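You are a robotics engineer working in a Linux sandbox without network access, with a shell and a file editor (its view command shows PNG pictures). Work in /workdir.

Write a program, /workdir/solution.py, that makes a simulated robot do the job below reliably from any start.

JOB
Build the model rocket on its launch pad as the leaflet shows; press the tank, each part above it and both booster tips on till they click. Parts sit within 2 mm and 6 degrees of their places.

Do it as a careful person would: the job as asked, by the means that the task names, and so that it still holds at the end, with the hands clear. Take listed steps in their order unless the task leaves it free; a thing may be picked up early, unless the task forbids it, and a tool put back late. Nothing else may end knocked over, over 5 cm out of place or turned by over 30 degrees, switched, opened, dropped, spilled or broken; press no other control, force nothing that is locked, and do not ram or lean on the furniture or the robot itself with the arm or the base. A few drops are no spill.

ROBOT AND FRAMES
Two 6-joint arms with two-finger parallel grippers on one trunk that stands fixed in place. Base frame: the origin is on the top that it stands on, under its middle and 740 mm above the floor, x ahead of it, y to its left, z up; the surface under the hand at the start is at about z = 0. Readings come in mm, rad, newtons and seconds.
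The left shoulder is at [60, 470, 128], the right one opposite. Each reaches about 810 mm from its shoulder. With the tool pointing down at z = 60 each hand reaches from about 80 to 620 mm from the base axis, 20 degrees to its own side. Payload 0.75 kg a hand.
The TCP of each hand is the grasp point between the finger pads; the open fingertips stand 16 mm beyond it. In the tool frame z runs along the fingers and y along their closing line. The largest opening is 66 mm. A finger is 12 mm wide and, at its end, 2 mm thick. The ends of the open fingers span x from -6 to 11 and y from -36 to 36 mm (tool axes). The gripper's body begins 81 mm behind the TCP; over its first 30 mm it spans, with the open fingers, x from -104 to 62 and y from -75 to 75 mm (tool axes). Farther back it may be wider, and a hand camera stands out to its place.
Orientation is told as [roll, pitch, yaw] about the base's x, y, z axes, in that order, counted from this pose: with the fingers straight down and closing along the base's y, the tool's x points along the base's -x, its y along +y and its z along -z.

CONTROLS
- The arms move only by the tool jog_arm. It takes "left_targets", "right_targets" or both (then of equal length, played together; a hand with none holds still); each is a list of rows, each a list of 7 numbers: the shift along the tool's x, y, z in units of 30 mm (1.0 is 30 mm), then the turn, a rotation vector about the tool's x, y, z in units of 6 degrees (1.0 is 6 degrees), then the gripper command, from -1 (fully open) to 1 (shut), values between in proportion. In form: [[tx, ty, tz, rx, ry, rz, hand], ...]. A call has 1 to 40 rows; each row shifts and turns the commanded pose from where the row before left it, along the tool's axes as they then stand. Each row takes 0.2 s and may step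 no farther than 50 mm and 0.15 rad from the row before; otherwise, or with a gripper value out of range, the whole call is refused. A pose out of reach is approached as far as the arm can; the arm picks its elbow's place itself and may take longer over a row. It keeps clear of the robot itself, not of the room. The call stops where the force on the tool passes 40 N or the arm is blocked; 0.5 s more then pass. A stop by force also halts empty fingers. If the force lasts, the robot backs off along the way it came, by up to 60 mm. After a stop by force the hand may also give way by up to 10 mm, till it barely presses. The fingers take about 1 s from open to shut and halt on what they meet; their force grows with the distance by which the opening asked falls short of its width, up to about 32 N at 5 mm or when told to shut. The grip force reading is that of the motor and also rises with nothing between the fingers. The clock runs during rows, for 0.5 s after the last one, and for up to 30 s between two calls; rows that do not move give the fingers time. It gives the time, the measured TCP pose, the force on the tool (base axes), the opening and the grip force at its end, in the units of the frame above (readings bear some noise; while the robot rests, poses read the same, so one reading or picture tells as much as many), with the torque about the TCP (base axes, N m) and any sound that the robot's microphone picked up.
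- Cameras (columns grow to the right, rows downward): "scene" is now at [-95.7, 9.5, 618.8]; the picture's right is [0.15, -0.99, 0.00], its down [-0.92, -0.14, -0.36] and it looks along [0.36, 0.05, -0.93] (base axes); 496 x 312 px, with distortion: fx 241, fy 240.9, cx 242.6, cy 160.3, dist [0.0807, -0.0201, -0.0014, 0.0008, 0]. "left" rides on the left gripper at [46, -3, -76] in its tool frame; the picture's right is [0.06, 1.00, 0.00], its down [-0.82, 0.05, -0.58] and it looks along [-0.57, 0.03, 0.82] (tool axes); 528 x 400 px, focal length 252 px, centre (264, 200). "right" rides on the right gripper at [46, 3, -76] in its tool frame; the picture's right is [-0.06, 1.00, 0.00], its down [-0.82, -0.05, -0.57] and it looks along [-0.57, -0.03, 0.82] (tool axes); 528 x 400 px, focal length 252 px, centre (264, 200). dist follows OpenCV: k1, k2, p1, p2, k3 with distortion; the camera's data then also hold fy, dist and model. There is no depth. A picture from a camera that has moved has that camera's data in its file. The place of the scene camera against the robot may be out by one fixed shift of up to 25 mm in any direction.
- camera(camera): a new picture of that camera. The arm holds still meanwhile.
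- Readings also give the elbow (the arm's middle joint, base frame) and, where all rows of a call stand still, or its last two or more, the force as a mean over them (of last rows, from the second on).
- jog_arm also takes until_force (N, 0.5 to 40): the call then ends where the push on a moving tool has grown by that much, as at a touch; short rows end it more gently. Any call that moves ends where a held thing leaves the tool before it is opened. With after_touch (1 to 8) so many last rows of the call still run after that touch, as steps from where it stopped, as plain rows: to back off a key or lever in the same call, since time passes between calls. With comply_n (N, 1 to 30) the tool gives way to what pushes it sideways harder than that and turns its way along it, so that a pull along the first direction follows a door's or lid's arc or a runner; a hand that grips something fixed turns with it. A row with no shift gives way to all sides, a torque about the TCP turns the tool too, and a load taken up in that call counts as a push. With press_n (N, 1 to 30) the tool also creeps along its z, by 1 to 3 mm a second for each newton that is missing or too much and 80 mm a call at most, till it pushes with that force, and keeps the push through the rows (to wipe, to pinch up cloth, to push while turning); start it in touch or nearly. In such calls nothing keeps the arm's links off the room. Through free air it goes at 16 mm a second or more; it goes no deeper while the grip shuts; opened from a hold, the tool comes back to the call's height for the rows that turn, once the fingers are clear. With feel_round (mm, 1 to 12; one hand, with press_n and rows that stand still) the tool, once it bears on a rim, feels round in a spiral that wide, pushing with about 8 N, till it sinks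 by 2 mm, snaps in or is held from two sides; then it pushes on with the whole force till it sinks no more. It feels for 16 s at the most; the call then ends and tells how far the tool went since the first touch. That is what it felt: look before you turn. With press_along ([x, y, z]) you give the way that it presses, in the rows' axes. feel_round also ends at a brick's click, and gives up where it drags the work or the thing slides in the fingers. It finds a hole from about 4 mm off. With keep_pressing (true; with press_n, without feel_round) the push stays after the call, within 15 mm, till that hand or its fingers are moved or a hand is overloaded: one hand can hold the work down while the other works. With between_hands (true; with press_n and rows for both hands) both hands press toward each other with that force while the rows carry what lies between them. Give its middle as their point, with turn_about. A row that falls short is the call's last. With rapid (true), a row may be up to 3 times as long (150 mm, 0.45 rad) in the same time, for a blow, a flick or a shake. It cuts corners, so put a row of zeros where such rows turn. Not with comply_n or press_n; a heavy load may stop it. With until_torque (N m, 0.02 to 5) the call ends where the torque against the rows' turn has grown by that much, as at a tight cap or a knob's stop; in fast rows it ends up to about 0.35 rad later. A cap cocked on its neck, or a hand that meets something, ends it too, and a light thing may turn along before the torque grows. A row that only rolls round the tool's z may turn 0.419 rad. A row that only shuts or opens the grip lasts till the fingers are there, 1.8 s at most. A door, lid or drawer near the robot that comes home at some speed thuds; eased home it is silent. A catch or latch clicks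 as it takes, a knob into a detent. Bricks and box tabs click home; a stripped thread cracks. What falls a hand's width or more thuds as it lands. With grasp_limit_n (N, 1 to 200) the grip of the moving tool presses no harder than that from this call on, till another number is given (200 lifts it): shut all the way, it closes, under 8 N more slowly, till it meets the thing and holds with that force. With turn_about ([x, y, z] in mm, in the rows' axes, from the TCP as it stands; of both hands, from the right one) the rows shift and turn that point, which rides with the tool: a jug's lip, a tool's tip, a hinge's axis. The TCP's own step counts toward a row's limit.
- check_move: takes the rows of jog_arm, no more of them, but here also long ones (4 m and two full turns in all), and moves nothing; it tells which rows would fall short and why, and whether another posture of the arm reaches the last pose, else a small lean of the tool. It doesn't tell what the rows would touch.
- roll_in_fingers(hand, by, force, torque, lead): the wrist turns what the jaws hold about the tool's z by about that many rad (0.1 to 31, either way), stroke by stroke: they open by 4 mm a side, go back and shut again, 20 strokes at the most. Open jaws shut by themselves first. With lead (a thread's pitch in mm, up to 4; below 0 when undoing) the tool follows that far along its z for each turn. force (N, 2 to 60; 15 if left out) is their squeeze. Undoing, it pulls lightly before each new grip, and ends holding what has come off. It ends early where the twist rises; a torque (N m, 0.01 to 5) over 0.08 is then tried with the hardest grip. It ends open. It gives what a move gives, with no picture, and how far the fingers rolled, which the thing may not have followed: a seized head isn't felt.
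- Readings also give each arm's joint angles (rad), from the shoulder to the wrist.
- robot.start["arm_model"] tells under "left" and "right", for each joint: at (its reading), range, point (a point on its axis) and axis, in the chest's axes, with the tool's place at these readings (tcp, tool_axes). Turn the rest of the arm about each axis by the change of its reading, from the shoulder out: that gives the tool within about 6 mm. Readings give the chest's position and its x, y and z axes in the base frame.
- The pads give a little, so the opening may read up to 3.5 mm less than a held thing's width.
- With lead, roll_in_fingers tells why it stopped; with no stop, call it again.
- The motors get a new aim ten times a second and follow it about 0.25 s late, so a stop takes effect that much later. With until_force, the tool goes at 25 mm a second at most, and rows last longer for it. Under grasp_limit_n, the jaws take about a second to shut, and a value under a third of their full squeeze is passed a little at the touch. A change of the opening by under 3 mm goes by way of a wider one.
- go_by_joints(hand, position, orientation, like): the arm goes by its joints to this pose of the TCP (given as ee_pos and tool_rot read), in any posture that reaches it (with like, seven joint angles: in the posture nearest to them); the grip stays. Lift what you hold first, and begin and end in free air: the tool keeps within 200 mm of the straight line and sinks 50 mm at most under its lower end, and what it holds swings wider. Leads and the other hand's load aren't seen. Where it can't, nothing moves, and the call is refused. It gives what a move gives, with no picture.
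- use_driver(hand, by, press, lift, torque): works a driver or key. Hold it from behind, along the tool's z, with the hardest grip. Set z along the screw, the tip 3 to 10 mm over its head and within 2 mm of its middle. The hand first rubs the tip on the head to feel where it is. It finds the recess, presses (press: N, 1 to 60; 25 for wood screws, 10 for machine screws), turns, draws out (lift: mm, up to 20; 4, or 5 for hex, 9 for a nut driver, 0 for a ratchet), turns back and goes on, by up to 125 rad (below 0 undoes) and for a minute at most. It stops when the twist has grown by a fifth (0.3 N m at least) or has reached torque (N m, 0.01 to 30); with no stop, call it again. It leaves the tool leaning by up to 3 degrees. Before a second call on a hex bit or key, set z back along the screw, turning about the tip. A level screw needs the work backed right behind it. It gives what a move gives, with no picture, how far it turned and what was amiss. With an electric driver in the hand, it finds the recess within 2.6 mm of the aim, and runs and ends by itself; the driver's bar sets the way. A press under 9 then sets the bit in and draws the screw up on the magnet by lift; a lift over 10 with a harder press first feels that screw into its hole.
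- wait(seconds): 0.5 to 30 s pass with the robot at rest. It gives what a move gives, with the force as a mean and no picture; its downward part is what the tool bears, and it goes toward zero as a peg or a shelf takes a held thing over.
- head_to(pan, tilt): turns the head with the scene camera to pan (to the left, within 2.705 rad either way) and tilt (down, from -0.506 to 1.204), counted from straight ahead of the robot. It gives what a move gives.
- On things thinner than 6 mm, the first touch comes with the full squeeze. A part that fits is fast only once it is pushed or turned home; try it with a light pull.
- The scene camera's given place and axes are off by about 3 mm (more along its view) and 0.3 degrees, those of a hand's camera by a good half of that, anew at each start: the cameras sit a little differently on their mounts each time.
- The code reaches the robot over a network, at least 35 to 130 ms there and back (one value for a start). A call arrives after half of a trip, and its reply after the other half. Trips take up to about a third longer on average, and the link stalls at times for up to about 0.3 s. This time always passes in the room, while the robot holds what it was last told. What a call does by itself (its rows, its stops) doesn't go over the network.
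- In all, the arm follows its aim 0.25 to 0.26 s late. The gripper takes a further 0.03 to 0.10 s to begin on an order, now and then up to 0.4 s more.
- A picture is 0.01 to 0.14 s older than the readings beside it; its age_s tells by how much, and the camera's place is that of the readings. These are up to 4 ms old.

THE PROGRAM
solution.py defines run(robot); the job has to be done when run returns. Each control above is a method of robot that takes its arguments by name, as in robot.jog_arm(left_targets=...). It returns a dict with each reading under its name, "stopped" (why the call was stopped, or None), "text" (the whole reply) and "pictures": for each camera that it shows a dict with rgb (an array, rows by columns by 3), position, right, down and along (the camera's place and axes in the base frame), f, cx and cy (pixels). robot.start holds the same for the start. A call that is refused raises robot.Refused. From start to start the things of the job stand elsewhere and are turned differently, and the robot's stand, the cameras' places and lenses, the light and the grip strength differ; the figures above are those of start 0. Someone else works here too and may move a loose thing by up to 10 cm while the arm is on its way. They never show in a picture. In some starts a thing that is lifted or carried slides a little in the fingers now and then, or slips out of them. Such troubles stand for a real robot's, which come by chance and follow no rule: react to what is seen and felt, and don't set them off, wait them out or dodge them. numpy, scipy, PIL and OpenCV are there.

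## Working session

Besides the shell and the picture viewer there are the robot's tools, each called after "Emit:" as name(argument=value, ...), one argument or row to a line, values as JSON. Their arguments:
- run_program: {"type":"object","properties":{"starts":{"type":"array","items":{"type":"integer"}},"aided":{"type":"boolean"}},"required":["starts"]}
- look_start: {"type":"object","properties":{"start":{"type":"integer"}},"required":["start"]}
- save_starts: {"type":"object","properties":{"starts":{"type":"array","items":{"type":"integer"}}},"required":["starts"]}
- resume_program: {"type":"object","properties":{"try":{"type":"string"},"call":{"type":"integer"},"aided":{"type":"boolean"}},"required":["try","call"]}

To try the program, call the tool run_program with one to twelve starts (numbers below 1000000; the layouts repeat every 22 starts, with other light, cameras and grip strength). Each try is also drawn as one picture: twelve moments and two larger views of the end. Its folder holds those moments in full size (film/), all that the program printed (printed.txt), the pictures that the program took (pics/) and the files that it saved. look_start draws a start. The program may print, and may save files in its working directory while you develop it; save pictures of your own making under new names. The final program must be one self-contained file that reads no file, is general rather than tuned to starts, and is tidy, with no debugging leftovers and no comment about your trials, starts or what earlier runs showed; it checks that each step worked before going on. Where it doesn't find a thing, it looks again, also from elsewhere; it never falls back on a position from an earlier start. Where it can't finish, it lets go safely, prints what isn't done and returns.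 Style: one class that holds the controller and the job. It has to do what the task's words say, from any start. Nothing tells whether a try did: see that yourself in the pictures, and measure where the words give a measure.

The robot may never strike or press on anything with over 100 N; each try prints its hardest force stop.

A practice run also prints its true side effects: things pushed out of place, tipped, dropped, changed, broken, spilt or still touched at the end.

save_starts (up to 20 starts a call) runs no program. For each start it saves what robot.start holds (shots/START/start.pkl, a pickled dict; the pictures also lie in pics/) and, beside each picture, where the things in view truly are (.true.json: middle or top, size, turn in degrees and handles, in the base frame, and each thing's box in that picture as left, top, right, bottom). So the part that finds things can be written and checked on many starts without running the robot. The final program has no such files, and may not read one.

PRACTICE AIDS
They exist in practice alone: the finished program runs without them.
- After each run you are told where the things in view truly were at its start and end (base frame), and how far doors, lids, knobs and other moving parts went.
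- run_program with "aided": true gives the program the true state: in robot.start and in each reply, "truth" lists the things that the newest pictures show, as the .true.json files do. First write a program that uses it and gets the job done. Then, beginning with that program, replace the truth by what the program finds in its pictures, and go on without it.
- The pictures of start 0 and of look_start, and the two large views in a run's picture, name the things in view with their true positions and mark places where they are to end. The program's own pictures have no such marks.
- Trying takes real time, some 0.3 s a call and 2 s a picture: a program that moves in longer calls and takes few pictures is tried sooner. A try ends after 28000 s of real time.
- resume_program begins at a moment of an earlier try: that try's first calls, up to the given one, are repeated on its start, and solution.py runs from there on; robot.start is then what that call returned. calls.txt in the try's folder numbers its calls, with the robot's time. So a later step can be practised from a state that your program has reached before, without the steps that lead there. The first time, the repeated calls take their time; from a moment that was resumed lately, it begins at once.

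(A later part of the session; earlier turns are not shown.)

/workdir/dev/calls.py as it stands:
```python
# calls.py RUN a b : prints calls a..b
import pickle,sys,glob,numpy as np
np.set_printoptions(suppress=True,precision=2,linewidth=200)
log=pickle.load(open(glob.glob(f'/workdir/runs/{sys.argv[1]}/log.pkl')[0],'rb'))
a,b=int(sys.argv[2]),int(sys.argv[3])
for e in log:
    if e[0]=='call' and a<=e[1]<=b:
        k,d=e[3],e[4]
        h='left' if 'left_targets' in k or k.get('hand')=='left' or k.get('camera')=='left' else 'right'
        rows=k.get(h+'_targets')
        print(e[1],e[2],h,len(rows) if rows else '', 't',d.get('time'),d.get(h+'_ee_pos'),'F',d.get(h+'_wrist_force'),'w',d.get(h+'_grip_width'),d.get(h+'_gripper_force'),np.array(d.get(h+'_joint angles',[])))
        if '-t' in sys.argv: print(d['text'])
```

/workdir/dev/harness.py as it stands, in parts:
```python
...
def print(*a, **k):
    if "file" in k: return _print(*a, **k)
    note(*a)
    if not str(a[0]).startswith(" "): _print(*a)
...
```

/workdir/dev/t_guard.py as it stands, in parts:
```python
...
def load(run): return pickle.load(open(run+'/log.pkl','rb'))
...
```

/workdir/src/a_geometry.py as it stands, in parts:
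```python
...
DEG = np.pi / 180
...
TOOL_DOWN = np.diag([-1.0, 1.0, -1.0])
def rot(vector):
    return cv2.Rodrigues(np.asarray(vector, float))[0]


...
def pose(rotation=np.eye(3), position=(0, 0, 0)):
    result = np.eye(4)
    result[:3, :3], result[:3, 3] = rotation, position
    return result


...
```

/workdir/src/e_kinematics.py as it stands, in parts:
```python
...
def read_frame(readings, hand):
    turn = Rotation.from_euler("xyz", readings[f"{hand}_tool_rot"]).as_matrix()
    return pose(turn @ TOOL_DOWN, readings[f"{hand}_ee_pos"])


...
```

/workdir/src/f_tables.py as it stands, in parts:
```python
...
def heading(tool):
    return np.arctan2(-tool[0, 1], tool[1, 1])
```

```bash
cd /workdir/dev; python calls.py 026_start67 443 455; echo; python calls.py 026_start102 499 547; python - <<'EOF'
import pickle
log=pickle.load(open('/workdir/runs/026_start102/log.pkl','rb'))
for e in log:
    if e[0]=='call' and e[1] in (504,511): print(e[4]['text']); print({k:v for k,v in e[4].items() if k not in('text','pictures')}.keys())
EOF
```

```text
443 jog_arm right 2 t 616.1 [152.5, 28.3, 152.6] F [0.1, -4.6, 5.0] w 49.5 32.5 [ 1.41  0.53  0.    1.06 -0.07  1.53 -0.46]
444 jog_arm right 2 t 617.1 [152.7, 28.2, 151.6] F [-0.5, -2.4, 8.0] w 49.5 32.7 [ 1.41  0.53  0.    1.06 -0.07  1.54 -0.46]
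445 jog_arm right 2 t 618.2 [152.8, 28.7, 147.9] F [0.5, 0.0, 10.7] w 49.5 32.4 [ 1.41  0.54  0.    1.06 -0.07  1.53 -0.46]
446 jog_arm right 2 t 619.2 [153.0, 28.7, 147.8] F [1.0, 2.9, 15.7] w 49.5 32.5 [ 1.41  0.54  0.    1.06 -0.06  1.53 -0.46]
447 jog_arm right 2 t 620.3 [153.0, 29.0, 147.7] F [-0.4, 4.9, -1.4] w 49.5 32.8 [ 1.41  0.54  0.    1.06 -0.06  1.53 -0.46]
448 jog_arm right 2 t 621.5 [151.5, 29.1, 147.5] F [-0.3, 3.0, -0.5] w 64.2 0.0 [ 1.41  0.54  0.    1.06 -0.06  1.53 -0.46]
449 jog_arm right 4 t 622.9 [148.9, 30.0, 193.6] F [-2.7, -13.9, -5.7] w 64.5 0.1 [ 1.41  0.55  0.    0.89 -0.05  1.69 -0.46]
450 go_by_joints right  t 623.8 [149.5, 30.1, 195.7] F [1.5, 6.7, 2.7] w 64.5 0.1 [ 1.41  0.55  0.    0.88 -0.05  1.69 -0.46]
451 jog_arm right 2 t 624.8 [149.8, 30.6, 195.4] F [0.7, 3.2, 1.1] w 64.5 0.4 [ 1.41  0.55  0.    0.89 -0.05  1.69 -0.46]
453 jog_arm right 22 t 630.2 [298.8, -475.2, 235.1] F [6.1, 0.8, 3.6] w 64.5 0.0 [ 0.02 -0.41  0.    1.95 -0.05  1.58 -0.06]
454 camera right  t None None F None w None None []

499 jog_arm right 2 t 659.3 [227.7, -3.2, 159.5] F [5.1, 14.9, 2.3] w 50.2 24.3 [ 1.23  0.51  0.    1.07 -0.02  1.58 -0.18]
500 jog_arm right 2 t 660.3 [227.5, -3.7, 159.5] F [0.5, 1.5, 3.5] w 50.2 24.1 [ 1.23  0.51  0.    1.07 -0.02  1.57 -0.18]
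501 jog_arm right 2 t 661.2 [227.5, -3.8, 158.5] F [-2.4, -6.9, 2.4] w 50.2 23.4 [ 1.23  0.51  0.    1.07 -0.02  1.57 -0.18]
502 jog_arm right 2 t 662.2 [227.4, -3.7, 157.1] F [-2.2, -4.7, 6.0] w 50.2 24.0 [ 1.23  0.51  0.    1.07 -0.02  1.57 -0.18]
503 jog_arm right 2 t 663.1 [227.7, -3.5, 154.0] F [0.1, -1.1, 8.5] w 50.2 24.1 [ 1.23  0.52  0.    1.07 -0.02  1.57 -0.18]
504 jog_arm right 2 t 664.1 [227.7, -3.7, 152.4] F [0.1, 1.1, 13.6] w 50.2 24.5 [ 1.23  0.52  0.    1.08 -0.02  1.57 -0.18]
505 jog_arm right 2 t 665.1 [227.7, -3.7, 152.4] F [3.3, 9.5, 22.1] w 50.2 23.8 [ 1.23  0.51  0.    1.08 -0.02  1.56 -0.18]
506 jog_arm right 2 t 666.0 [227.7, -3.8, 152.3] F [1.8, 5.2, 24.7] w 50.2 24.0 [ 1.23  0.51  0.    1.08 -0.01  1.56 -0.18]
507 jog_arm right 2 t 667.0 [227.4, -3.7, 152.3] F [4.5, 13.0, 4.8] w 50.2 24.2 [ 1.23  0.51  0.    1.09 -0.01  1.56 -0.18]
508 camera right  t None None F None w None None []
509 jog_arm right 2 t 669.4 [227.4, -3.7, 152.3] F [-0.6, -0.7, -0.8] w 62.0 0.1 [ 1.23  0.51  0.    1.09 -0.01  1.56 -0.18]
510 jog_arm right 2 t 670.3 [227.4, -4.1, 158.1] F [1.8, 7.2, -2.4] w 62.0 0.0 [ 1.23  0.5   0.    1.09 -0.01  1.56 -0.18]
511 jog_arm right 2 t 671.9 [228.5, -4.5, 170.7] F [0.3, 0.4, 2.9] w 20.5 24.2 [ 1.23  0.47  0.    1.09 -0.02  1.56 -0.18]
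512 jog_arm right 2 t 672.9 [228.3, -4.3, 170.6] F [4.1, 10.8, 8.8] w 20.5 23.7 [ 1.23  0.47  0.    1.09 -0.02  1.55 -0.18]
513 jog_arm right 2 t 673.8 [228.2, -4.2, 170.6] F [0.7, 1.7, 8.1] w 20.5 23.8 [ 1.23  0.47  0.    1.09 -0.02  1.55 -0.18]
514 jog_arm right 2 t 674.8 [227.6, -4.0, 170.4] F [4.1, 12.9, 6.1] w 20.5 24.3 [ 1.23  0.47  0.    1.09 -0.02  1.55 -0.18]
515 camera right  t None None F None w None None []
516 jog_arm right 2 t 677.5 [227.7, -3.5, 170.3] F [1.9, 5.7, 2.1] w 62.0 0.1 [ 1.23  0.47  0.    1.09 -0.02  1.54 -0.18]
517 jog_arm right 2 t 678.5 [227.6, -3.8, 158.7] F [5.2, 14.7, 2.0] w 62.0 0.0 [ 1.24  0.46  0.    1.15 -0.03  1.49 -0.18]
518 jog_arm right 2 t 679.9 [223.9, -2.9, 171.0] F [-0.8, -2.8, 1.8] w 20.5 23.5 [ 1.24  0.44  0.    1.15 -0.02  1.49 -0.17]
519 jog_arm right 2 t 680.9 [224.0, -2.9, 171.0] F [-0.1, 0.3, 3.6] w 20.5 23.8 [ 1.24  0.44  0.    1.15 -0.02  1.49 -0.17]
520 jog_arm right 2 t 681.9 [224.2, -3.0, 170.9] F [4.2, 8.7, 12.4] w 20.5 23.8 [ 1.24  0.43  0.    1.15 -0.03  1.48 -0.17]
521 jog_arm right 2 t 682.8 [224.1, -3.0, 170.9] F [1.9, 4.8, -0.4] w 20.5 24.3 [ 1.24  0.43  0.    1.15 -0.03  1.48 -0.17]
522 camera right  t None None F None w None None []
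523 jog_arm right 2 t 685.4 [224.3, -2.6, 170.9] F [2.9, 7.8, 2.1] w 61.8 0.0 [ 1.24  0.43  0.    1.15 -0.03  1.48 -0.17]
524 jog_arm right 2 t 686.3 [226.0, -4.2, 159.6] F [3.5, 13.5, 2.9] w 61.8 0.0 [ 1.23  0.43  0.    1.2  -0.01  1.43 -0.18]
525 jog_arm right 2 t 687.3 [226.0, -4.0, 157.1] F [-0.6, 2.4, 0.3] w 61.8 0.0 [ 1.23  0.43  0.    1.21 -0.    1.42 -0.19]
526 jog_arm right 2 t 688.2 [227.6, -6.1, 157.0] F [-3.7, -7.4, -3.5] w 61.8 0.0 [ 1.23  0.43  0.    1.21 -0.01  1.43 -0.18]
527 jog_arm right 2 t 689.2 [226.9, -4.4, 157.8] F [-2.9, -6.0, 0.1] w 61.8 0.0 [ 1.23  0.43  0.    1.2  -0.01  1.43 -0.19]
528 jog_arm right 2 t 690.4 [227.7, -3.5, 158.0] F [-3.1, -6.3, -0.3] w 49.5 23.6 [ 1.23  0.43  0.    1.2  -0.01  1.43 -0.19]
529 jog_arm right 2 t 691.3 [227.7, -3.7, 158.1] F [-0.3, -0.7, 2.5] w 49.3 23.0 [ 1.23  0.43  0.    1.2  -0.01  1.43 -0.19]
530 jog_arm right 2 t 692.3 [227.8, -3.7, 158.1] F [-0.1, 1.3, 7.7] w 49.3 23.7 [ 1.23  0.43  0.    1.2  -0.01  1.43 -0.19]
531 jog_arm right 2 t 693.2 [227.7, -3.9, 158.1] F [-0.6, 0.3, 9.5] w 49.3 23.1 [ 1.23  0.43  0.    1.2  -0.01  1.43 -0.19]
532 jog_arm right 2 t 694.2 [227.8, -3.9, 158.1] F [0.5, 2.4, 16.9] w 49.3 23.0 [ 1.23  0.43  0.    1.2  -0.01  1.43 -0.19]
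533 jog_arm right 2 t 695.2 [227.8, -3.8, 158.0] F [2.0, 7.6, 21.9] w 49.6 23.6 [ 1.23  0.43  0.    1.2  -0.01  1.42 -0.19]
534 jog_arm right 2 t 696.1 [227.8, -3.9, 158.1] F [-3.1, -4.8, 20.9] w 49.6 23.9 [ 1.23  0.43  0.    1.2  -0.01  1.43 -0.19]
535 jog_arm right 2 t 697.1 [227.8, -3.9, 158.0] F [0.4, 1.5, 28.8] w 49.6 23.4 [ 1.23  0.43  0.    1.2  -0.01  1.42 -0.19]
536 jog_arm right 2 t 698.1 [227.6, -3.9, 158.0] F [-0.2, 1.4, -1.0] w 49.7 22.9 [ 1.23  0.43  0.    1.21 -0.01  1.42 -0.19]
537 jog_arm right 2 t 699.5 [228.9, -5.1, 171.4] F [-0.8, -3.1, -7.7] w 46.5 23.4 [ 1.23  0.43  0.    1.16 -0.01  1.47 -0.19]
538 go_by_joints right  t 700.3 [229.0, -4.9, 171.0] F [2.4, 8.6, 1.5] w 46.5 23.3 [ 1.23  0.43  0.    1.16 -0.01  1.47 -0.19]
539 jog_arm right 2 t 701.2 [228.7, -6.2, 170.8] F [-1.9, -8.9, -5.4] w 46.5 23.3 [ 1.23  0.43  0.    1.16 -0.01  1.48 -0.19]
540 jog_arm right 2 t 702.4 [228.8, -5.1, 169.3] F [-3.8, -13.9, -6.4] w 46.5 23.5 [ 1.23  0.44  0.    1.15 -0.01  1.48 -0.18]
541 jog_arm right 2 t 703.3 [228.5, -4.1, 169.2] F [7.1, 16.9, -0.8] w 46.7 22.9 [ 1.23  0.44  0.    1.16 -0.01  1.48 -0.18]
542 jog_arm right 2 t 704.3 [228.1, -4.1, 170.3] F [5.8, 13.8, -2.6] w 46.7 23.1 [ 1.23  0.43  0.    1.16 -0.01  1.48 -0.19]
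543 camera right  t None None F None w None None []
544 jog_arm right 2 t 706.4 [223.7, -3.2, 175.0] F [6.1, 16.1, -0.9] w 45.0 19.2 [ 1.28  0.4   0.    1.2  -0.12  1.43 -0.15]
545 jog_arm right 2 t 707.4 [223.3, -4.4, 175.5] F [2.1, 3.3, -7.9] w 45.0 20.0 [ 1.28  0.4   0.    1.21 -0.12  1.43 -0.15]
546 jog_arm right 2 t 708.6 [223.5, -3.4, 176.9] F [1.6, 3.7, 2.4] w 21.0 24.0 [ 1.28  0.39  0.    1.2  -0.13  1.43 -0.15]
547 go_by_joints right  t 709.3 [223.5, -3.4, 176.9] F [1.5, 2.0, -0.9] w 21.0 23.5 [ 1.28  0.39  0.    1.2  -0.13  1.43 -0.15]
time: 664.1
left_ee_pos: [294.5, 468.0, 238.4]
left_tool_rot: [-0.019, -0.051, -0.007]
left_wrist_force: [1.7, -0.6, 0.5]
left_ft_torque: [-0.02, 0.03, -0.06]
left_grip_width: 66.2
left_gripper_force: 0.0
left_joint angles: [-0.009, -0.443, 0.0, 1.969, 0.019, 1.567, -0.017]
left_elbow: [-15.4, 468.9, 427.7]
right_ee_pos: [227.7, -3.7, 152.4]
right_tool_rot: [-0.012, 0.026, 1.412]
right_wrist_force: [0.1, 1.1, 13.6]
right_ft_torque: [0.05, 0.01, 0.01]
right_grip_width: 50.2
right_gripper_force: 24.5
right_joint angles: [1.232, 0.518, 0.0, 1.077, -0.016, 1.573, -0.18]
right_elbow: [126.4, -281.3, 358.6]
right joints allow a turn about the tool's z of: [3.142, -2.793]
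chest position: [-0.0, -0.0, 128.1]
chest axes: [[1.0, 0.0, 0.0001], [0.0, 1.0, 0.0], [-0.0001, 0.0, 1.0]]
head pan, tilt: [0.002, 1.199]
dict_keys(['stopped', 'time', 'left_ee_pos', 'left_tool_rot', 'left_wrist_force', 'left_ft_torque', 'left_grip_width', 'left_gripper_force', 'left_joint angles', 'left_elbow', 'right_ee_pos', 'right_tool_rot', 'right_wrist_force', 'right_ft_torque', 'right_grip_width', 'right_gripper_force', 'right_joint angles', 'right_elbow', "right joints allow a turn about the tool's z of", 'chest position', 'chest axes', 'head pan, tilt'])
time: 671.9
left_ee_pos: [294.4, 468.1, 238.4]
left_tool_rot: [-0.019, -0.051, -0.007]
left_wrist_force: [1.4, -0.1, 0.8]
left_mean force: [1.63, -0.16, 0.28]
left_ft_torque: [0.0, 0.03, -0.04]
left_grip_width: 66.2
left_gripper_force: 0.1
left_joint angles: [-0.009, -0.445, 0.0, 1.97, 0.019, 1.567, -0.017]
left_elbow: [-15.4, 468.9, 427.7]
right_ee_pos: [228.5, -4.5, 170.7]
right_tool_rot: [-0.021, -0.021, 1.416]
right_wrist_force: [0.3, 0.4, 2.9]
right_mean force: [1.07, 2.86, 2.03]
right_ft_torque: [0.0, -0.06, 0.03]
right_grip_width: 20.5
right_gripper_force: 24.2
right_joint angles: [1.23, 0.475, 0.0, 1.086, -0.017, 1.557, -0.185]
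right_elbow: [121.1, -290.6, 366.8]
right joints allow a turn about the tool's z of: [3.142, -2.793]
chest position: [-0.0, -0.0, 128.1]
chest axes: [[1.0, 0.0, 0.0], [0.0, 1.0, 0.0], [0.0, 0.0, 1.0]]
head pan, tilt: [0.002, 1.199]
dict_keys(['stopped', 'time', 'left_ee_pos', 'left_tool_rot', 'left_wrist_force', 'left_mean force', 'left_ft_torque', 'left_grip_width', 'left_gripper_force', 'left_joint angles', 'left_elbow', 'right_ee_pos', 'right_tool_rot', 'right_wrist_force', 'right_mean force', 'right_ft_torque', 'right_grip_width', 'right_gripper_force', 'right_joint angles', 'right_elbow', "right joints allow a turn about the tool's z of", 'chest position', 'chest axes', 'head pan, tilt'])
```

View /workdir/runs/026_start67/film.png

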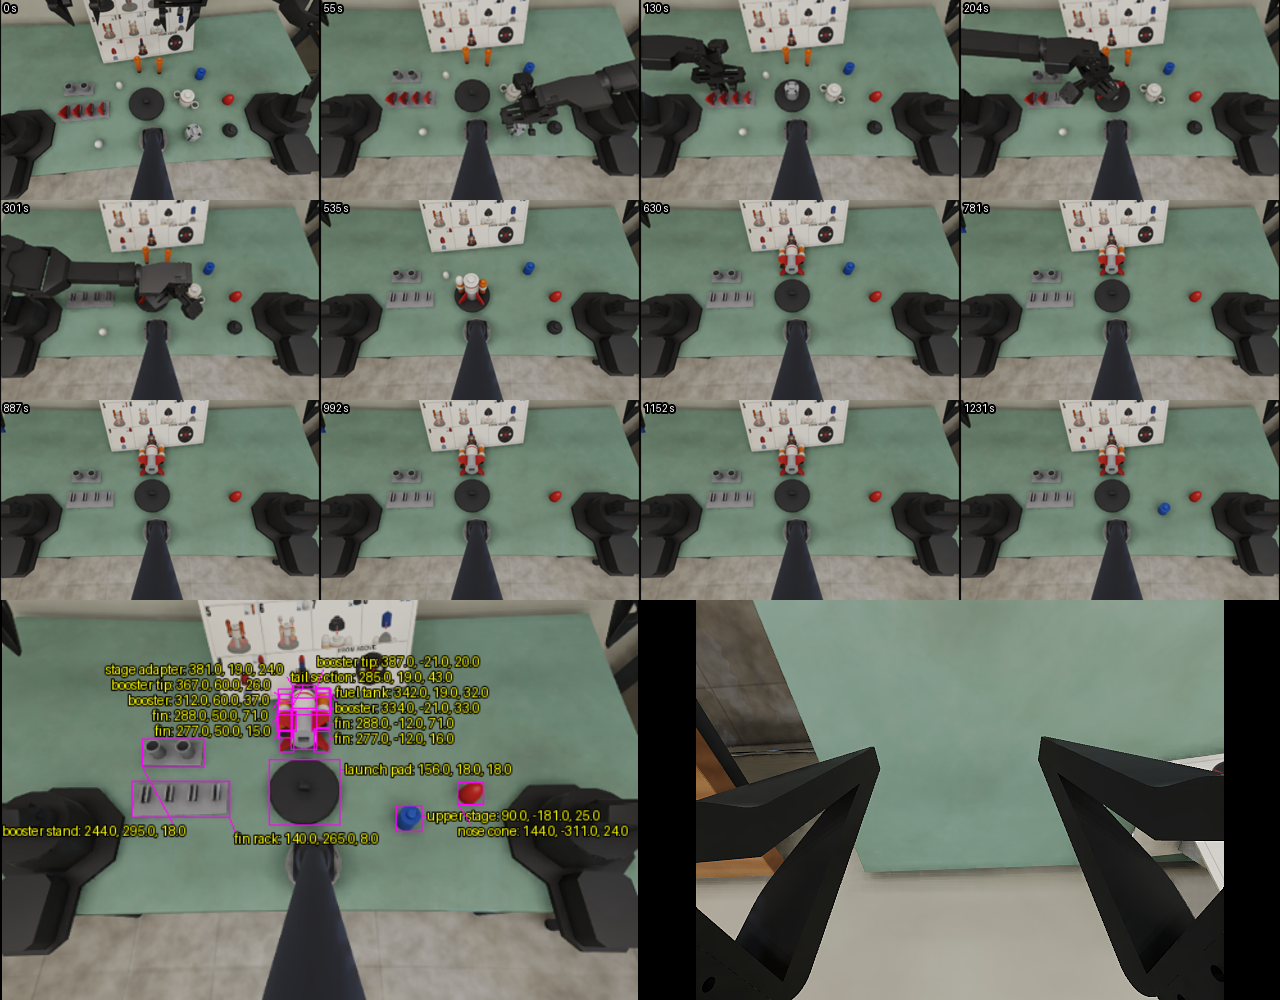

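```bash
cd /workdir/dev; cat ../src/e_kinematics.py; python - <<'EOF'
from show import *
log=load('026_start67')
C={e[1]:e for e in log if e[0]=='call'}
print(C[450][3]); print(C[453][4]['text'])
T=read_frame(C[451][4],'right')
k=C[450][3]; T=pose(Rotation.from_euler('xyz',k['orientation']).as_matrix()@TOOL_DOWN,k['position'])
for n in (451,453):
  for r in C[n][3]['right_targets']:
    T=T@pose(rot(np.array(r[3:6])*6*DEG),np.array(r[:3])*30); print(n,T[:3,3].round(1),T[:3,2].round(2),round(heading(T)/DEG),r[6])
for n in range(446,452): print(n,C[n][4]['right_ee_pos'],C[n][4]['right_tool_rot'],C[n][4]['right_ft_torque'],C[n][3].get('right_targets',[[0]*7])[-1][6])
EOF
ls ../runs/026_start67 ../runs/026_start67/film
```

```text
# -------------------------------------------------------------------------------- kinematics

JOINTS = [0, 1, 3, 4, 5, 6]              # the robot lists seven joints, of which these move
UPPER_ARM_ELEVATION = 1.3748             # with the shoulder joint at zero
JOINT_AXES = np.eye(3)[[2, 1, 1, 0, 1, 0]]
TOOL_AHEAD = rot((0, -np.pi / 2, 0)) @ TOOL_DOWN
SAFE_WRIST_BEND = 0.35
FULL_OPENING = 66.0
JOINT_STIFFNESS = np.array([150, 260, 230, 60, 60, 30])      # N m per rad
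LARGEST_BIAS = np.array([0.015, 0.013, 0.018, 0.015, 0.02, 0.025])


def read_frame(readings, hand):
    turn = Rotation.from_euler("xyz", readings[f"{hand}_tool_rot"]).as_matrix()
    return pose(turn @ TOOL_DOWN, readings[f"{hand}_ee_pos"])


def jog_rows(frames, opening):
    """The rows of jog_arm that lead from each of these tool frames to the next."""
    steps = [inverse(start) @ end for start, end in zip(frames, frames[1:])]
    grip = 1 - 2 * opening / FULL_OPENING
    return [np.r_[step[:3, 3] / 30, rotvec(step[:3, :3]) / (6 * DEG), grip].tolist() for step in steps]


def forward(arm, joints):
    """The tool frame, the places of the joints, and the Jacobian about the TCP."""
    upper, fore, hand = arm.lengths
    angles = joints - np.array([0, UPPER_ARM_ELEVATION, np.pi / 2 - UPPER_ARM_ELEVATION, 0, 0, 0])
    turn, place, axes, places = np.eye(3), arm.shoulder, [], []
    for axis, angle, link in zip(JOINT_AXES, angles, (0, upper, fore, 0, 0, hand)):
        axes.append(turn @ axis)
        places.append(place)
        turn = turn @ rot(axis * angle)
        place = place + link * turn[:, 0]
    axes, places = np.array(axes), np.array(places)
    return pose(turn @ TOOL_AHEAD, place), places, np.c_[np.cross(axes, place - places), axes].T


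def backward(arm, tool):
    """Joints for a tool frame, and how much reach is left; beyond reach the wrist is drawn in."""
    upper, fore, hand = arm.lengths
    x, y, z = tool[:3, 3] - hand * tool[:3, 2] - arm.shoulder
    farthest = np.sqrt(max((upper + fore - 4) ** 2 - z * z, 1e4))
    radial = min(np.hypot(x, y), farthest)
    span = np.hypot(radial, z)
    lift = np.arctan2(z, radial) + np.arccos(min((upper ** 2 + span ** 2 - fore ** 2) / (2 * upper * span), 1))
    slope = np.arctan2(z - upper * np.sin(lift), radial - upper * np.cos(lift))
    waist = np.arctan2(y, x)
    wrist = rot((0, slope, 0)) @ rot((0, 0, -waist)) @ tool[:3, :3] @ TOOL_AHEAD.T
    joints = np.array([waist, UPPER_ARM_ELEVATION - lift, np.pi / 2 - slope - UPPER_ARM_ELEVATION + lift,
                       np.arctan2(wrist[1, 0], -wrist[2, 0]), np.arccos(np.clip(wrist[0, 0], -1, 1)),
                       np.arctan2(wrist[0, 1], wrist[0, 2])])
    return joints, farthest - np.hypot(x, y)


def gravity_levers(arm, joints):
    """Per joint, the lever (m) on which the hand's weight turns it forward."""
    tool, _, jacobian = forward(arm, joints)
    return -(jacobian[2] + np.cross(jacobian[3:].T, -110 * tool[:3, 2])[:, 2]) / 1000


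def true_tool(arm, joints):
    """Where the tool truly is at these joint readings, and its Jacobian for the arm's errors."""
    levers = gravity_levers(arm, joints)
    offsets, flex, mount = arm.errors.reshape(3, 6)
    tool, _, jacobian = forward(arm, joints + offsets + flex * levers)
    mounting = np.kron(np.eye(2), tool[:3, :3])
    return tool @ pose(rot(mount[3:]), mount[:3]), np.hstack([jacobian, jacobian * levers, mounting])


def joints_for(arm, tool):
    """The joint readings at which the tool truly is at this frame, and the reach that is left."""
    offsets, flex, mount = arm.errors.reshape(3, 6)
    joints, spare = backward(arm, tool @ inverse(pose(rot(mount[3:]), mount[:3])))
    return joints - offsets - flex * gravity_levers(arm, joints - offsets), spare


def motor_aim(arm, joints, direction):
    """The aim that brings the soft joints here against weight and friction, moving that way,
    and presses the held part straight down with the arm's push."""
    levers = gravity_levers(arm, joints)
    sag = levers * (0, 0.044, 0.030, 0.05, 0.12, 0)
    friction = np.array([0.005, 0.027 * abs(levers[1]), 0.006, 0.002, 0.003, 0.005])
    aim = joints - sag + friction * direction + arm.bias
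    if arm.push:
        tool, _, jacobian = forward(arm, joints)
        sinking = -(jacobian.T @ carried_to(tool[:3, :3] @ arm.grip[:3, 3]).T)[:, 2] / 1000
        aim += arm.push * sinking / JOINT_STIFFNESS
    return aim


{'hand': 'right', 'position': [148.9126407779823, 29.796551482082293, 207.6166385220252], 'orientation': [-0.06584007268266512, -0.02118599031431523, 1.8640739867182679], 'like': [1.414, 0.546, 0.0, 0.892, -0.051, 1.686, -0.457]}
time: 630.2
left_ee_pos: [289.8, 472.4, 234.8]
left_tool_rot: [0.012, 0.001, 0.002]
left_wrist_force: [1.0, -0.7, 0.6]
left_ft_torque: [-0.02, 0.02, 0.04]
left_grip_width: 65.7
left_gripper_force: 0.1
left_joint angles: [0.0, -0.426, 0.0, 1.969, -0.012, 1.602, 0.002]
left_elbow: [-10.4, 469.4, 427.0]
right_ee_pos: [298.8, -475.2, 235.1]
right_tool_rot: [-0.05, -0.012, 0.079]
right_wrist_force: [6.1, 0.8, 3.6]
right_ft_torque: [0.07, 0.12, 0.07]
right_grip_width: 64.5
right_gripper_force: 0.0
right_joint angles: [0.019, -0.407, 0.0, 1.953, -0.049, 1.581, -0.059]
right_elbow: [-5.5, -469.8, 426.3]
right joints allow a turn about the tool's z of: [2.967, -2.967]
chest position: [0.1, 0.1, 127.8]
chest axes: [[1.0, 0.0, 0.0], [0.0, 1.0, 0.0], [0.0, 0.0, 1.0]]
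head pan, tilt: [-0.002, 1.199]
heard: thud
451 [148.9  29.8 207.6] [ 0.06  0.04 -1.  ] 107 -1.0
451 [148.9  29.8 207.6] [ 0.06  0.04 -1.  ] 107 -1.0
453 [150.2  31.5 217.9] [ 0.06  0.03 -1.  ] 107 -1.0
453 [150.3  31.5 235.8] [ 0.06  0.03 -1.  ] 106 -1.0
453 [150.1  31.  243.3] [ 0.06  0.03 -1.  ] 106 -1.0
453 [170.2  18.  257.1] [ 0.07  0.05 -1.  ] 103 -1.0
453 [199.6   0.2 262.4] [ 0.07  0.05 -1.  ] 98 -1.0
453 [227.5 -20.  267.3] [ 0.07  0.04 -1.  ] 93 -1.0
453 [253.4 -42.6 271.5] [ 0.07  0.03 -1.  ] 88 -1.0
453 [277.3 -67.5 275.2] [ 0.07  0.03 -1.  ] 83 -1.0
453 [298.9 -94.6 278.3] [ 0.07  0.02 -1.  ] 78 -1.0
453 [ 317.8 -123.5  280.7] [ 0.07  0.01 -1.  ] 72 -1.0
453 [ 333.9 -154.2  282.4] [ 0.07  0.01 -1.  ] 67 -1.0
453 [ 346.9 -186.4  283.2] [ 0.07  0.   -1.  ] 62 -1.0
453 [ 356.6 -219.7  283.2] [ 0.07 -0.   -1.  ] 56 -1.0
453 [ 362.7 -253.9  282.2] [ 0.07 -0.01 -1.  ] 50 -1.0
453 [ 365.2 -288.5  280.2] [ 0.07 -0.02 -1.  ] 44 -1.0
453 [ 363.7 -323.1  277. ] [ 0.06 -0.02 -1.  ] 38 -1.0
453 [ 358.3 -357.1  272.6] [ 0.06 -0.03 -1.  ] 32 -1.0
453 [ 348.8 -390.1  266.7] [ 0.05 -0.03 -1.  ] 25 -1.0
453 [ 335.5 -421.4  259.3] [ 0.05 -0.04 -1.  ] 18 -1.0
453 [ 318.3 -450.5  250.3] [ 0.04 -0.04 -1.  ] 11 -1.0
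453 [ 304.3 -468.9  243. ] [ 0.04 -0.05 -1.  ] 6 -1.0
453 [ 297.9 -476.2  239.7] [ 0.03 -0.05 -1.  ] 4 -1.0
446 [153.0, 28.7, 147.8] [-0.061, 0.014, 1.867] [0.11, -0.04, -0.06] 1.0
447 [153.0, 29.0, 147.7] [-0.061, 0.014, 1.869] [-0.1, -0.12, 0.03] 1.0
448 [151.5, 29.1, 147.5] [-0.056, 0.011, 1.87] [-0.01, -0.03, -0.04] -0.9393939393939394
449 [148.9, 30.0, 193.6] [-0.052, 0.007, 1.864] [0.06, -0.02, -0.1] -0.9393939393939394
450 [149.5, 30.1, 195.7] [-0.054, 0.005, 1.864] [-0.08, 0.11, -0.01] 0
451 [149.8, 30.6, 195.4] [-0.058, 0.003, 1.864] [0.1, -0.11, 0.0] -1.0
../runs/026_start67:
calls.txt
film
film.png
log.pkl
pics
printed.txt
solution.py
state_107.pkl
state_145.pkl
state_182.pkl
state_225.pkl
state_264.pkl
state_3.pkl
state_302.pkl
state_338.pkl
state_374.pkl
state_410.pkl
state_451.pkl
state_495.pkl
state_59.pkl
trace.txt

../runs/026_start67/film:
00_0s.png
01_55s.png
02_130s.png
03_204s.png
04_301s.png
05_535s.png
06_630s.png
07_781s.png
08_887s.png
09_992s.png
10_1152s.png
11_1231s.png
```

```bash
cd /workdir; ls; wc -l src/*; cat src/g_class4.py
```

```text
dev
old
pics
runs
shots
solution.py
src
start0
   81 src/a_geometry.py
  249 src/b_shapes.py
  191 src/c_vision.py
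  119 src/d_colour.py
   91 src/e_kinematics.py
  187 src/f_tables.py
  224 src/g_class1.py
  258 src/g_class2.py
  103 src/g_class3.py
  282 src/g_class4.py
 1785 total
    # ------------------------------------------------------------------- picking and letting go

    def confirm(self, arm, thing, tolerance):
        """Looks that a thing is still about where it was last seen."""
        before, axis = middle_of(thing), thing.frame[:3, 2]
        found = self.locate(arm, self.hand_view(arm), thing, 30)
        if not found or length(middle_of(thing) - before) > tolerance or length(thing.frame[:3, 2] - axis) > 0.3:
            arm.mishaps.append(arm.joints)
            raise RuntimeError(f"the {thing.kind} is not where it was")

    def pick(self, rough):
        """Finds the part of a plan and grips it; gives the plan as it then stands."""
        arm, thing = rough.arm, rough.thing
        self.find(arm, thing, heading(thing.frame @ rough.grasp))
        plan = self.plan_for(thing, rough.seat, [arm])
        if plan.cost > rough.cost + 4:
            raise RuntimeError(f"the {thing.kind} stands otherwise than was planned for")

        def grasp(rise):
            return shift(UP * rise) @ thing.frame @ plan.grasp @ shift((0, -arm.off_centre, 0))

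        rise = top_of(thing) - apply(thing.frame, thing.part.hold)[2] + 20
        opening = self.table_station(thing.part, thing.frame).opening
        self.set_opening(arm, opening)
        self.travel(arm, grasp(rise))
        self.confirm(arm, thing, 16)
        self.settle(arm, grasp(rise - 6), 2.5)
        self.settle(arm, grasp(0), 1.5)
        self.confirm(arm, thing, 8)
        if length(self.miss(arm, grasp(0))) > 2:
            self.settle(arm, grasp(0), 1.2)
        self.set_opening(arm, 0)
        thing.holder, thing.seat = None, plan.seat
        if not -5 < self.width(arm) - thing.part.width < 2 or self.width(arm) < 2:
            self.set_opening(arm, opening)
            arm.mishaps.append(arm.joints)
            raise RuntimeError(f"the fingers did not get the {thing.kind}")
        grip = inverse(self.tool(arm)) @ thing.frame
        arm.grip = arm.first_grip = shift((0, arm.off_centre - apply(grip, thing.part.hold)[1], 0)) @ grip
        arm.held, thing.tumbled = thing, is_fallen(thing.frame)
        return plan

    def release(self, arm):
        """Opens the fingers and draws the hand up off the part."""
        thing = arm.held
        self.set_opening(arm, thing.part.width + 12)
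        arm.held = None
        self.place_roughly(thing, thing.frame, 3, 0.05)
        self.lift(arm, top_of(thing) - apply(thing.frame, thing.part.hold)[2] + 25)
        self.set_opening(arm, FULL_OPENING)

    def set_down(self, arm):
        """Puts the held part on the table, standing if the grip allows."""
        self.check_grip(arm, self.hand_view(arm))
        thing, target = arm.held, self.free_spot(arm)
        self.travel(arm, shift(UP * 30) @ target)
        self.settle(arm, shift(UP * 1.5) @ target, 2)
        self.press(arm, 8)
        self.press(arm, 0)
        self.release(arm)
        if not is_fallen(thing.frame):
            self.place_roughly(thing, upright(*thing.frame[:2, 3], 0, yaw_between(np.eye(4), thing.frame)), 4, 0.05)

    def give_up_grip(self, arm, reason):
        """Ends an attempt that needs a new grip on the part."""
        if self.holds_something(arm):
            self.set_down(arm)
        raise RuntimeError(reason)

    # ------------------------------------------------------------------------------- mounting

    def base_of(self, thing, seat):
        bases = [each for each in self.mounted if each.kind == thing.part.base]
        return min(bases, key=lambda each: length(each.seat[:3, 3] - seat[:3, 3]), default=None)

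    def tool_over(self, arm, seat, height):
        """The tool frame that holds the part that high above its seat, allowing for the base's play."""
        base = self.base_of(arm.held, seat)
        play = base.frame @ inverse(base.seat) if base else np.eye(4)
        return self.rocket.frame @ shift(UP * height) @ play @ seat @ inverse(arm.grip)

    def height_over(self, arm, seat):
        return self.miss(arm, self.tool_over(arm, seat, 0), arm.grip[:3, 3])[2]

    def look_down(self, arm, seat, radius=0):
        """Measures the held part and the rocket in one picture; tells whether the rocket shows."""
        view, base = self.hand_view(arm), self.base_of(arm.held, seat)
        if not (self.holds_something(arm) and self.check_grip(arm, view)):
            self.give_up_grip(arm, f"the {arm.held.kind} is not in the fingers as it was")
        found = self.locate(arm, view, self.rocket, radius)
        if found and base:
            self.refit(arm, view, base)
        return found

    def approach(self, plan):
        """Carries the held part to above its seat; gives the seat, turned as suits the arm."""
        arm, thing = plan.arm, plan.thing
        above = max(thing.part.entry + 22, self.rocket.shape.height + 12 - plan.seat[2, 3])
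        for rise, choice in ((0, 0), (0, 0), (70, -1), (70, 0), (0, 0)):
            cost, frame = self.best_turn(arm, self.seat_station(thing.part, plan.seat), inverse(arm.grip))
            if plan.regrip or cost > plan.cost + REGRIP_COST:
                self.give_up_grip(arm, f"the {thing.kind} needs another grip to reach its seat")
            seat = inverse(self.rocket.frame) @ frame
            expected = self.tool_over(arm, seat, above)
            offsets = (0,) if thing.kind == "fin" else (65, -65)
            sides = [shift(UP * rise) @ expected @ shift((-8, y, 0)) for y in offsets]
            sides.sort(key=lambda tool: self.reach_cost(arm, tool, 0)
                       + max(15 - self.clearance(arm, joints_for(arm, tool)[0], thing.part.width), 0))
            self.travel(arm, sides[choice])
            if self.look_down(arm, seat, 130):
                change = twist_between(expected, self.tool_over(arm, seat, above))
                if length(change[:3]) < 12 and length(change[3:]) < 0.15:
                    self.glide(arm, self.tool_over(arm, seat, above))
                    return seat
        arm.mishaps.append(joints_for(arm, self.tool_over(arm, seat, 0))[0])
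        self.rocket.lost = True
        raise RuntimeError("the launch pad is not to be seen")

    def enter(self, arm, seat, aside):
        """Lowers the held part in small, corrected steps to just inside the mouth of its seat."""
        foot, height = arm.grip[:3, 3], arm.held.part.entry + 3.5

        def aim(level):
            return shift(aside) @ self.tool_over(arm, seat, level)

        self.settle(arm, aim(height), 0.8, foot)
        self.loosen(self.rocket, (1, 1, 0, 0, 0, 0.02))
        while height > arm.held.part.entry - 3:
            height -= 2 if length(self.miss(arm, aim(0), foot)[:2]) < 0.9 else 1
            self.glide(arm, aim(height))
            self.trim(arm, aim(self.height_over(arm, seat)))

    def click_home(self, arm, seat):
        """Presses ever harder, as long as the part gives way, till it clicks; tells whether it did."""
        for force in (6, 10, 14, 18, 23, 28, 33):
            clicked = "snap" in self.heard
            if not self.press(arm, force) or clicked:
                break
            if "snap" not in self.heard and force > 6 and arm.held.part.entry - self.height_over(arm, seat) < force / 9:
                break
        self.press(arm, 0)
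        return "snap" in self.heard

    def press_on(self, arm, seat):
        """Clicks the held part on; if stuck halfway it gets a new grip, as lifting would take its base along."""
        part = arm.held.part
        for _ in range(3):
            if self.click_home(arm, seat):
                return True
            if not self.check_grip(arm, self.hand_view(arm)) or self.height_over(arm, seat) > part.entry - 4:
                return False
            self.set_opening(arm, part.width + 10)
            arm.grip = arm.first_grip = shift((PINCH - apply(arm.grip, part.hold)) * (1, 0, 1)) @ arm.grip
            self.settle(arm, self.tool_over(arm, seat, 3), 1.2)
            self.set_opening(arm, 0)
        return self.click_home(arm, seat)

    def slide_home(self, arm, seat):
        """Slides a loose-fitting part down its seat; tells whether it got to the bottom."""
        entry = arm.held.part.entry
        for force in (6, 10):
            if self.height_over(arm, seat) > entry - 2.5:
                self.press(arm, force)
        arm.goal, arm.push = arm.joints, 0
        for needed, level in ((entry - 1.5, entry - 10), (entry - 6, 2)):
            height = self.height_over(arm, seat)
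            if height > needed:
                return False
            self.glide(arm, shift(UP * (level - height)) @ self.tool(arm), step=8)
        self.press(arm, 8)
        self.press(arm, 0)
        return self.height_over(arm, seat) < 3 + entry / 5

    def insert(self, arm, seat):
        """Puts the held part on its seat, trying a little to each side where it doesn't go in."""
        part = arm.held.part
        for aside in ASIDES:
            self.settle(arm, self.tool_over(arm, seat, part.entry + 8), 1.5, arm.grip[:3, 3])
            before = self.rocket.frame
            if not self.look_down(arm, seat) or length(twist_between(before, self.rocket.frame)[:3]) > 6:
                arm.mishaps.append(arm.joints)
                raise RuntimeError("the launch pad is not where it was")
            self.heard = ""
            self.enter(arm, seat, aside)
            if self.press_on(arm, seat) if part.clicks else self.slide_home(arm, seat):
                return
            self.lift(arm, part.entry + 8 - self.height_over(arm, seat))
        arm.mishaps.append(arm.joints)
        self.give_up_grip(arm, f"the {arm.held.kind} does not go on")

    def inspect(self, arm, thing, seat):
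        """Looks that a part which doesn't click has stayed on its seat."""
        self.place_on(thing, self.rocket, seat)
        self.loosen(thing, (0, 0, 2, 0.02, 0.02, 0))
        view = self.hand_view(arm)
        self.locate(arm, view, self.rocket)
        if not self.locate(arm, view, thing):
            self.find(arm, thing, heading(self.tool(arm)))
        miss = twist_between(self.rocket.frame @ seat, thing.frame)
        if length(miss[:2]) > 3.5 or miss[2] > 3 or length(miss[3:5]) > 6 * DEG:
            raise RuntimeError(f"the {thing.kind} does not sit right")

    def place(self, plan):
        arm, thing = plan.arm, plan.thing
        seat = self.approach(plan)
        self.insert(arm, seat)
        try:
            self.release(arm)
        finally:
            if thing.part.clicks:
                self.record(plan)
        if not thing.part.clicks:
            self.inspect(arm, thing, seat)
            self.record(plan)

    def record(self, plan):
        """Makes a part one with the rocket."""
        self.things = [each for each in self.things if each is not plan.thing]
        self.mounted.append(Record(kind=plan.thing.kind, seat=plan.seat, frame=plan.seat))
        members = [(SHAPES[each.kind], each.frame) for each in self.mounted]
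        self.rocket.shape = joined([(SHAPES["pad"], np.eye(4))] + members)

    # --------------------------------------------------------------------------------- the job

    def fetch(self, kind):
        """Plans for the next part of a kind and picks it up; a doubtful place is looked at first."""
        plan = self.plan(kind)
        if plan.cost > 2 * REGRIP_COST:
            place = middle_of(plan.thing)
            arm = min(self.arms, key=lambda arm: length(place - arm.shoulder))
            self.find(arm, plan.thing, np.arctan2(*(place - arm.shoulder)[1::-1]))
            self.park(arm)
            plan = self.plan(kind)
        while plan.cost < np.inf and not plan.arm.calibrated:
            self.calibrate(plan.arm)
            plan = self.plan(kind)
        if plan.cost == np.inf:
            raise RuntimeError(f"the {kind} is out of reach")
        return self.pick(plan)

    def mount(self, kind):
        """Puts the next part of a kind on the rocket, starting over after each setback."""
        done, plan = len(self.mounted), None
        for _ in range(ATTEMPTS):
            try:
                self.survey()
                if not any(arm.held for arm in self.arms):
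                    plan = self.fetch(kind)
                    self.lift(plan.arm, 25)
                self.place(plan)
            except self.setbacks as setback:
                print(f"Setback: {setback}.")
            if len(self.mounted) > done:
                return True
        return False

    def withdraw(self, arm):
        """Puts down what the hand still holds and parks it."""
        for _ in range(3):
            try:
                if self.holds_something(arm):
                    self.set_down(arm)
                return self.park(arm)
            except self.setbacks as setback:
                print(f"Setback: {setback}.")

    def build(self):
        """Mounts the parts in the leaflet's order, as far as that goes, and clears the hands away."""
        for arm in self.arms:
            self.get_in_step(arm)
        self.call("head_to", pan=0.0, tilt=1.2)
        missing = [kind for kind, part in PARTS.items() for _ in part.seats]
        while missing and self.mount(missing[0]):
            del missing[0]
        for arm in self.arms:
            self.withdraw(arm)
        print(f"Not done: {', '.join(missing)}." if missing else "The rocket is built.")


def run(robot):
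    cv2.setNumThreads(1)
    RocketBuilder(robot).build()
```

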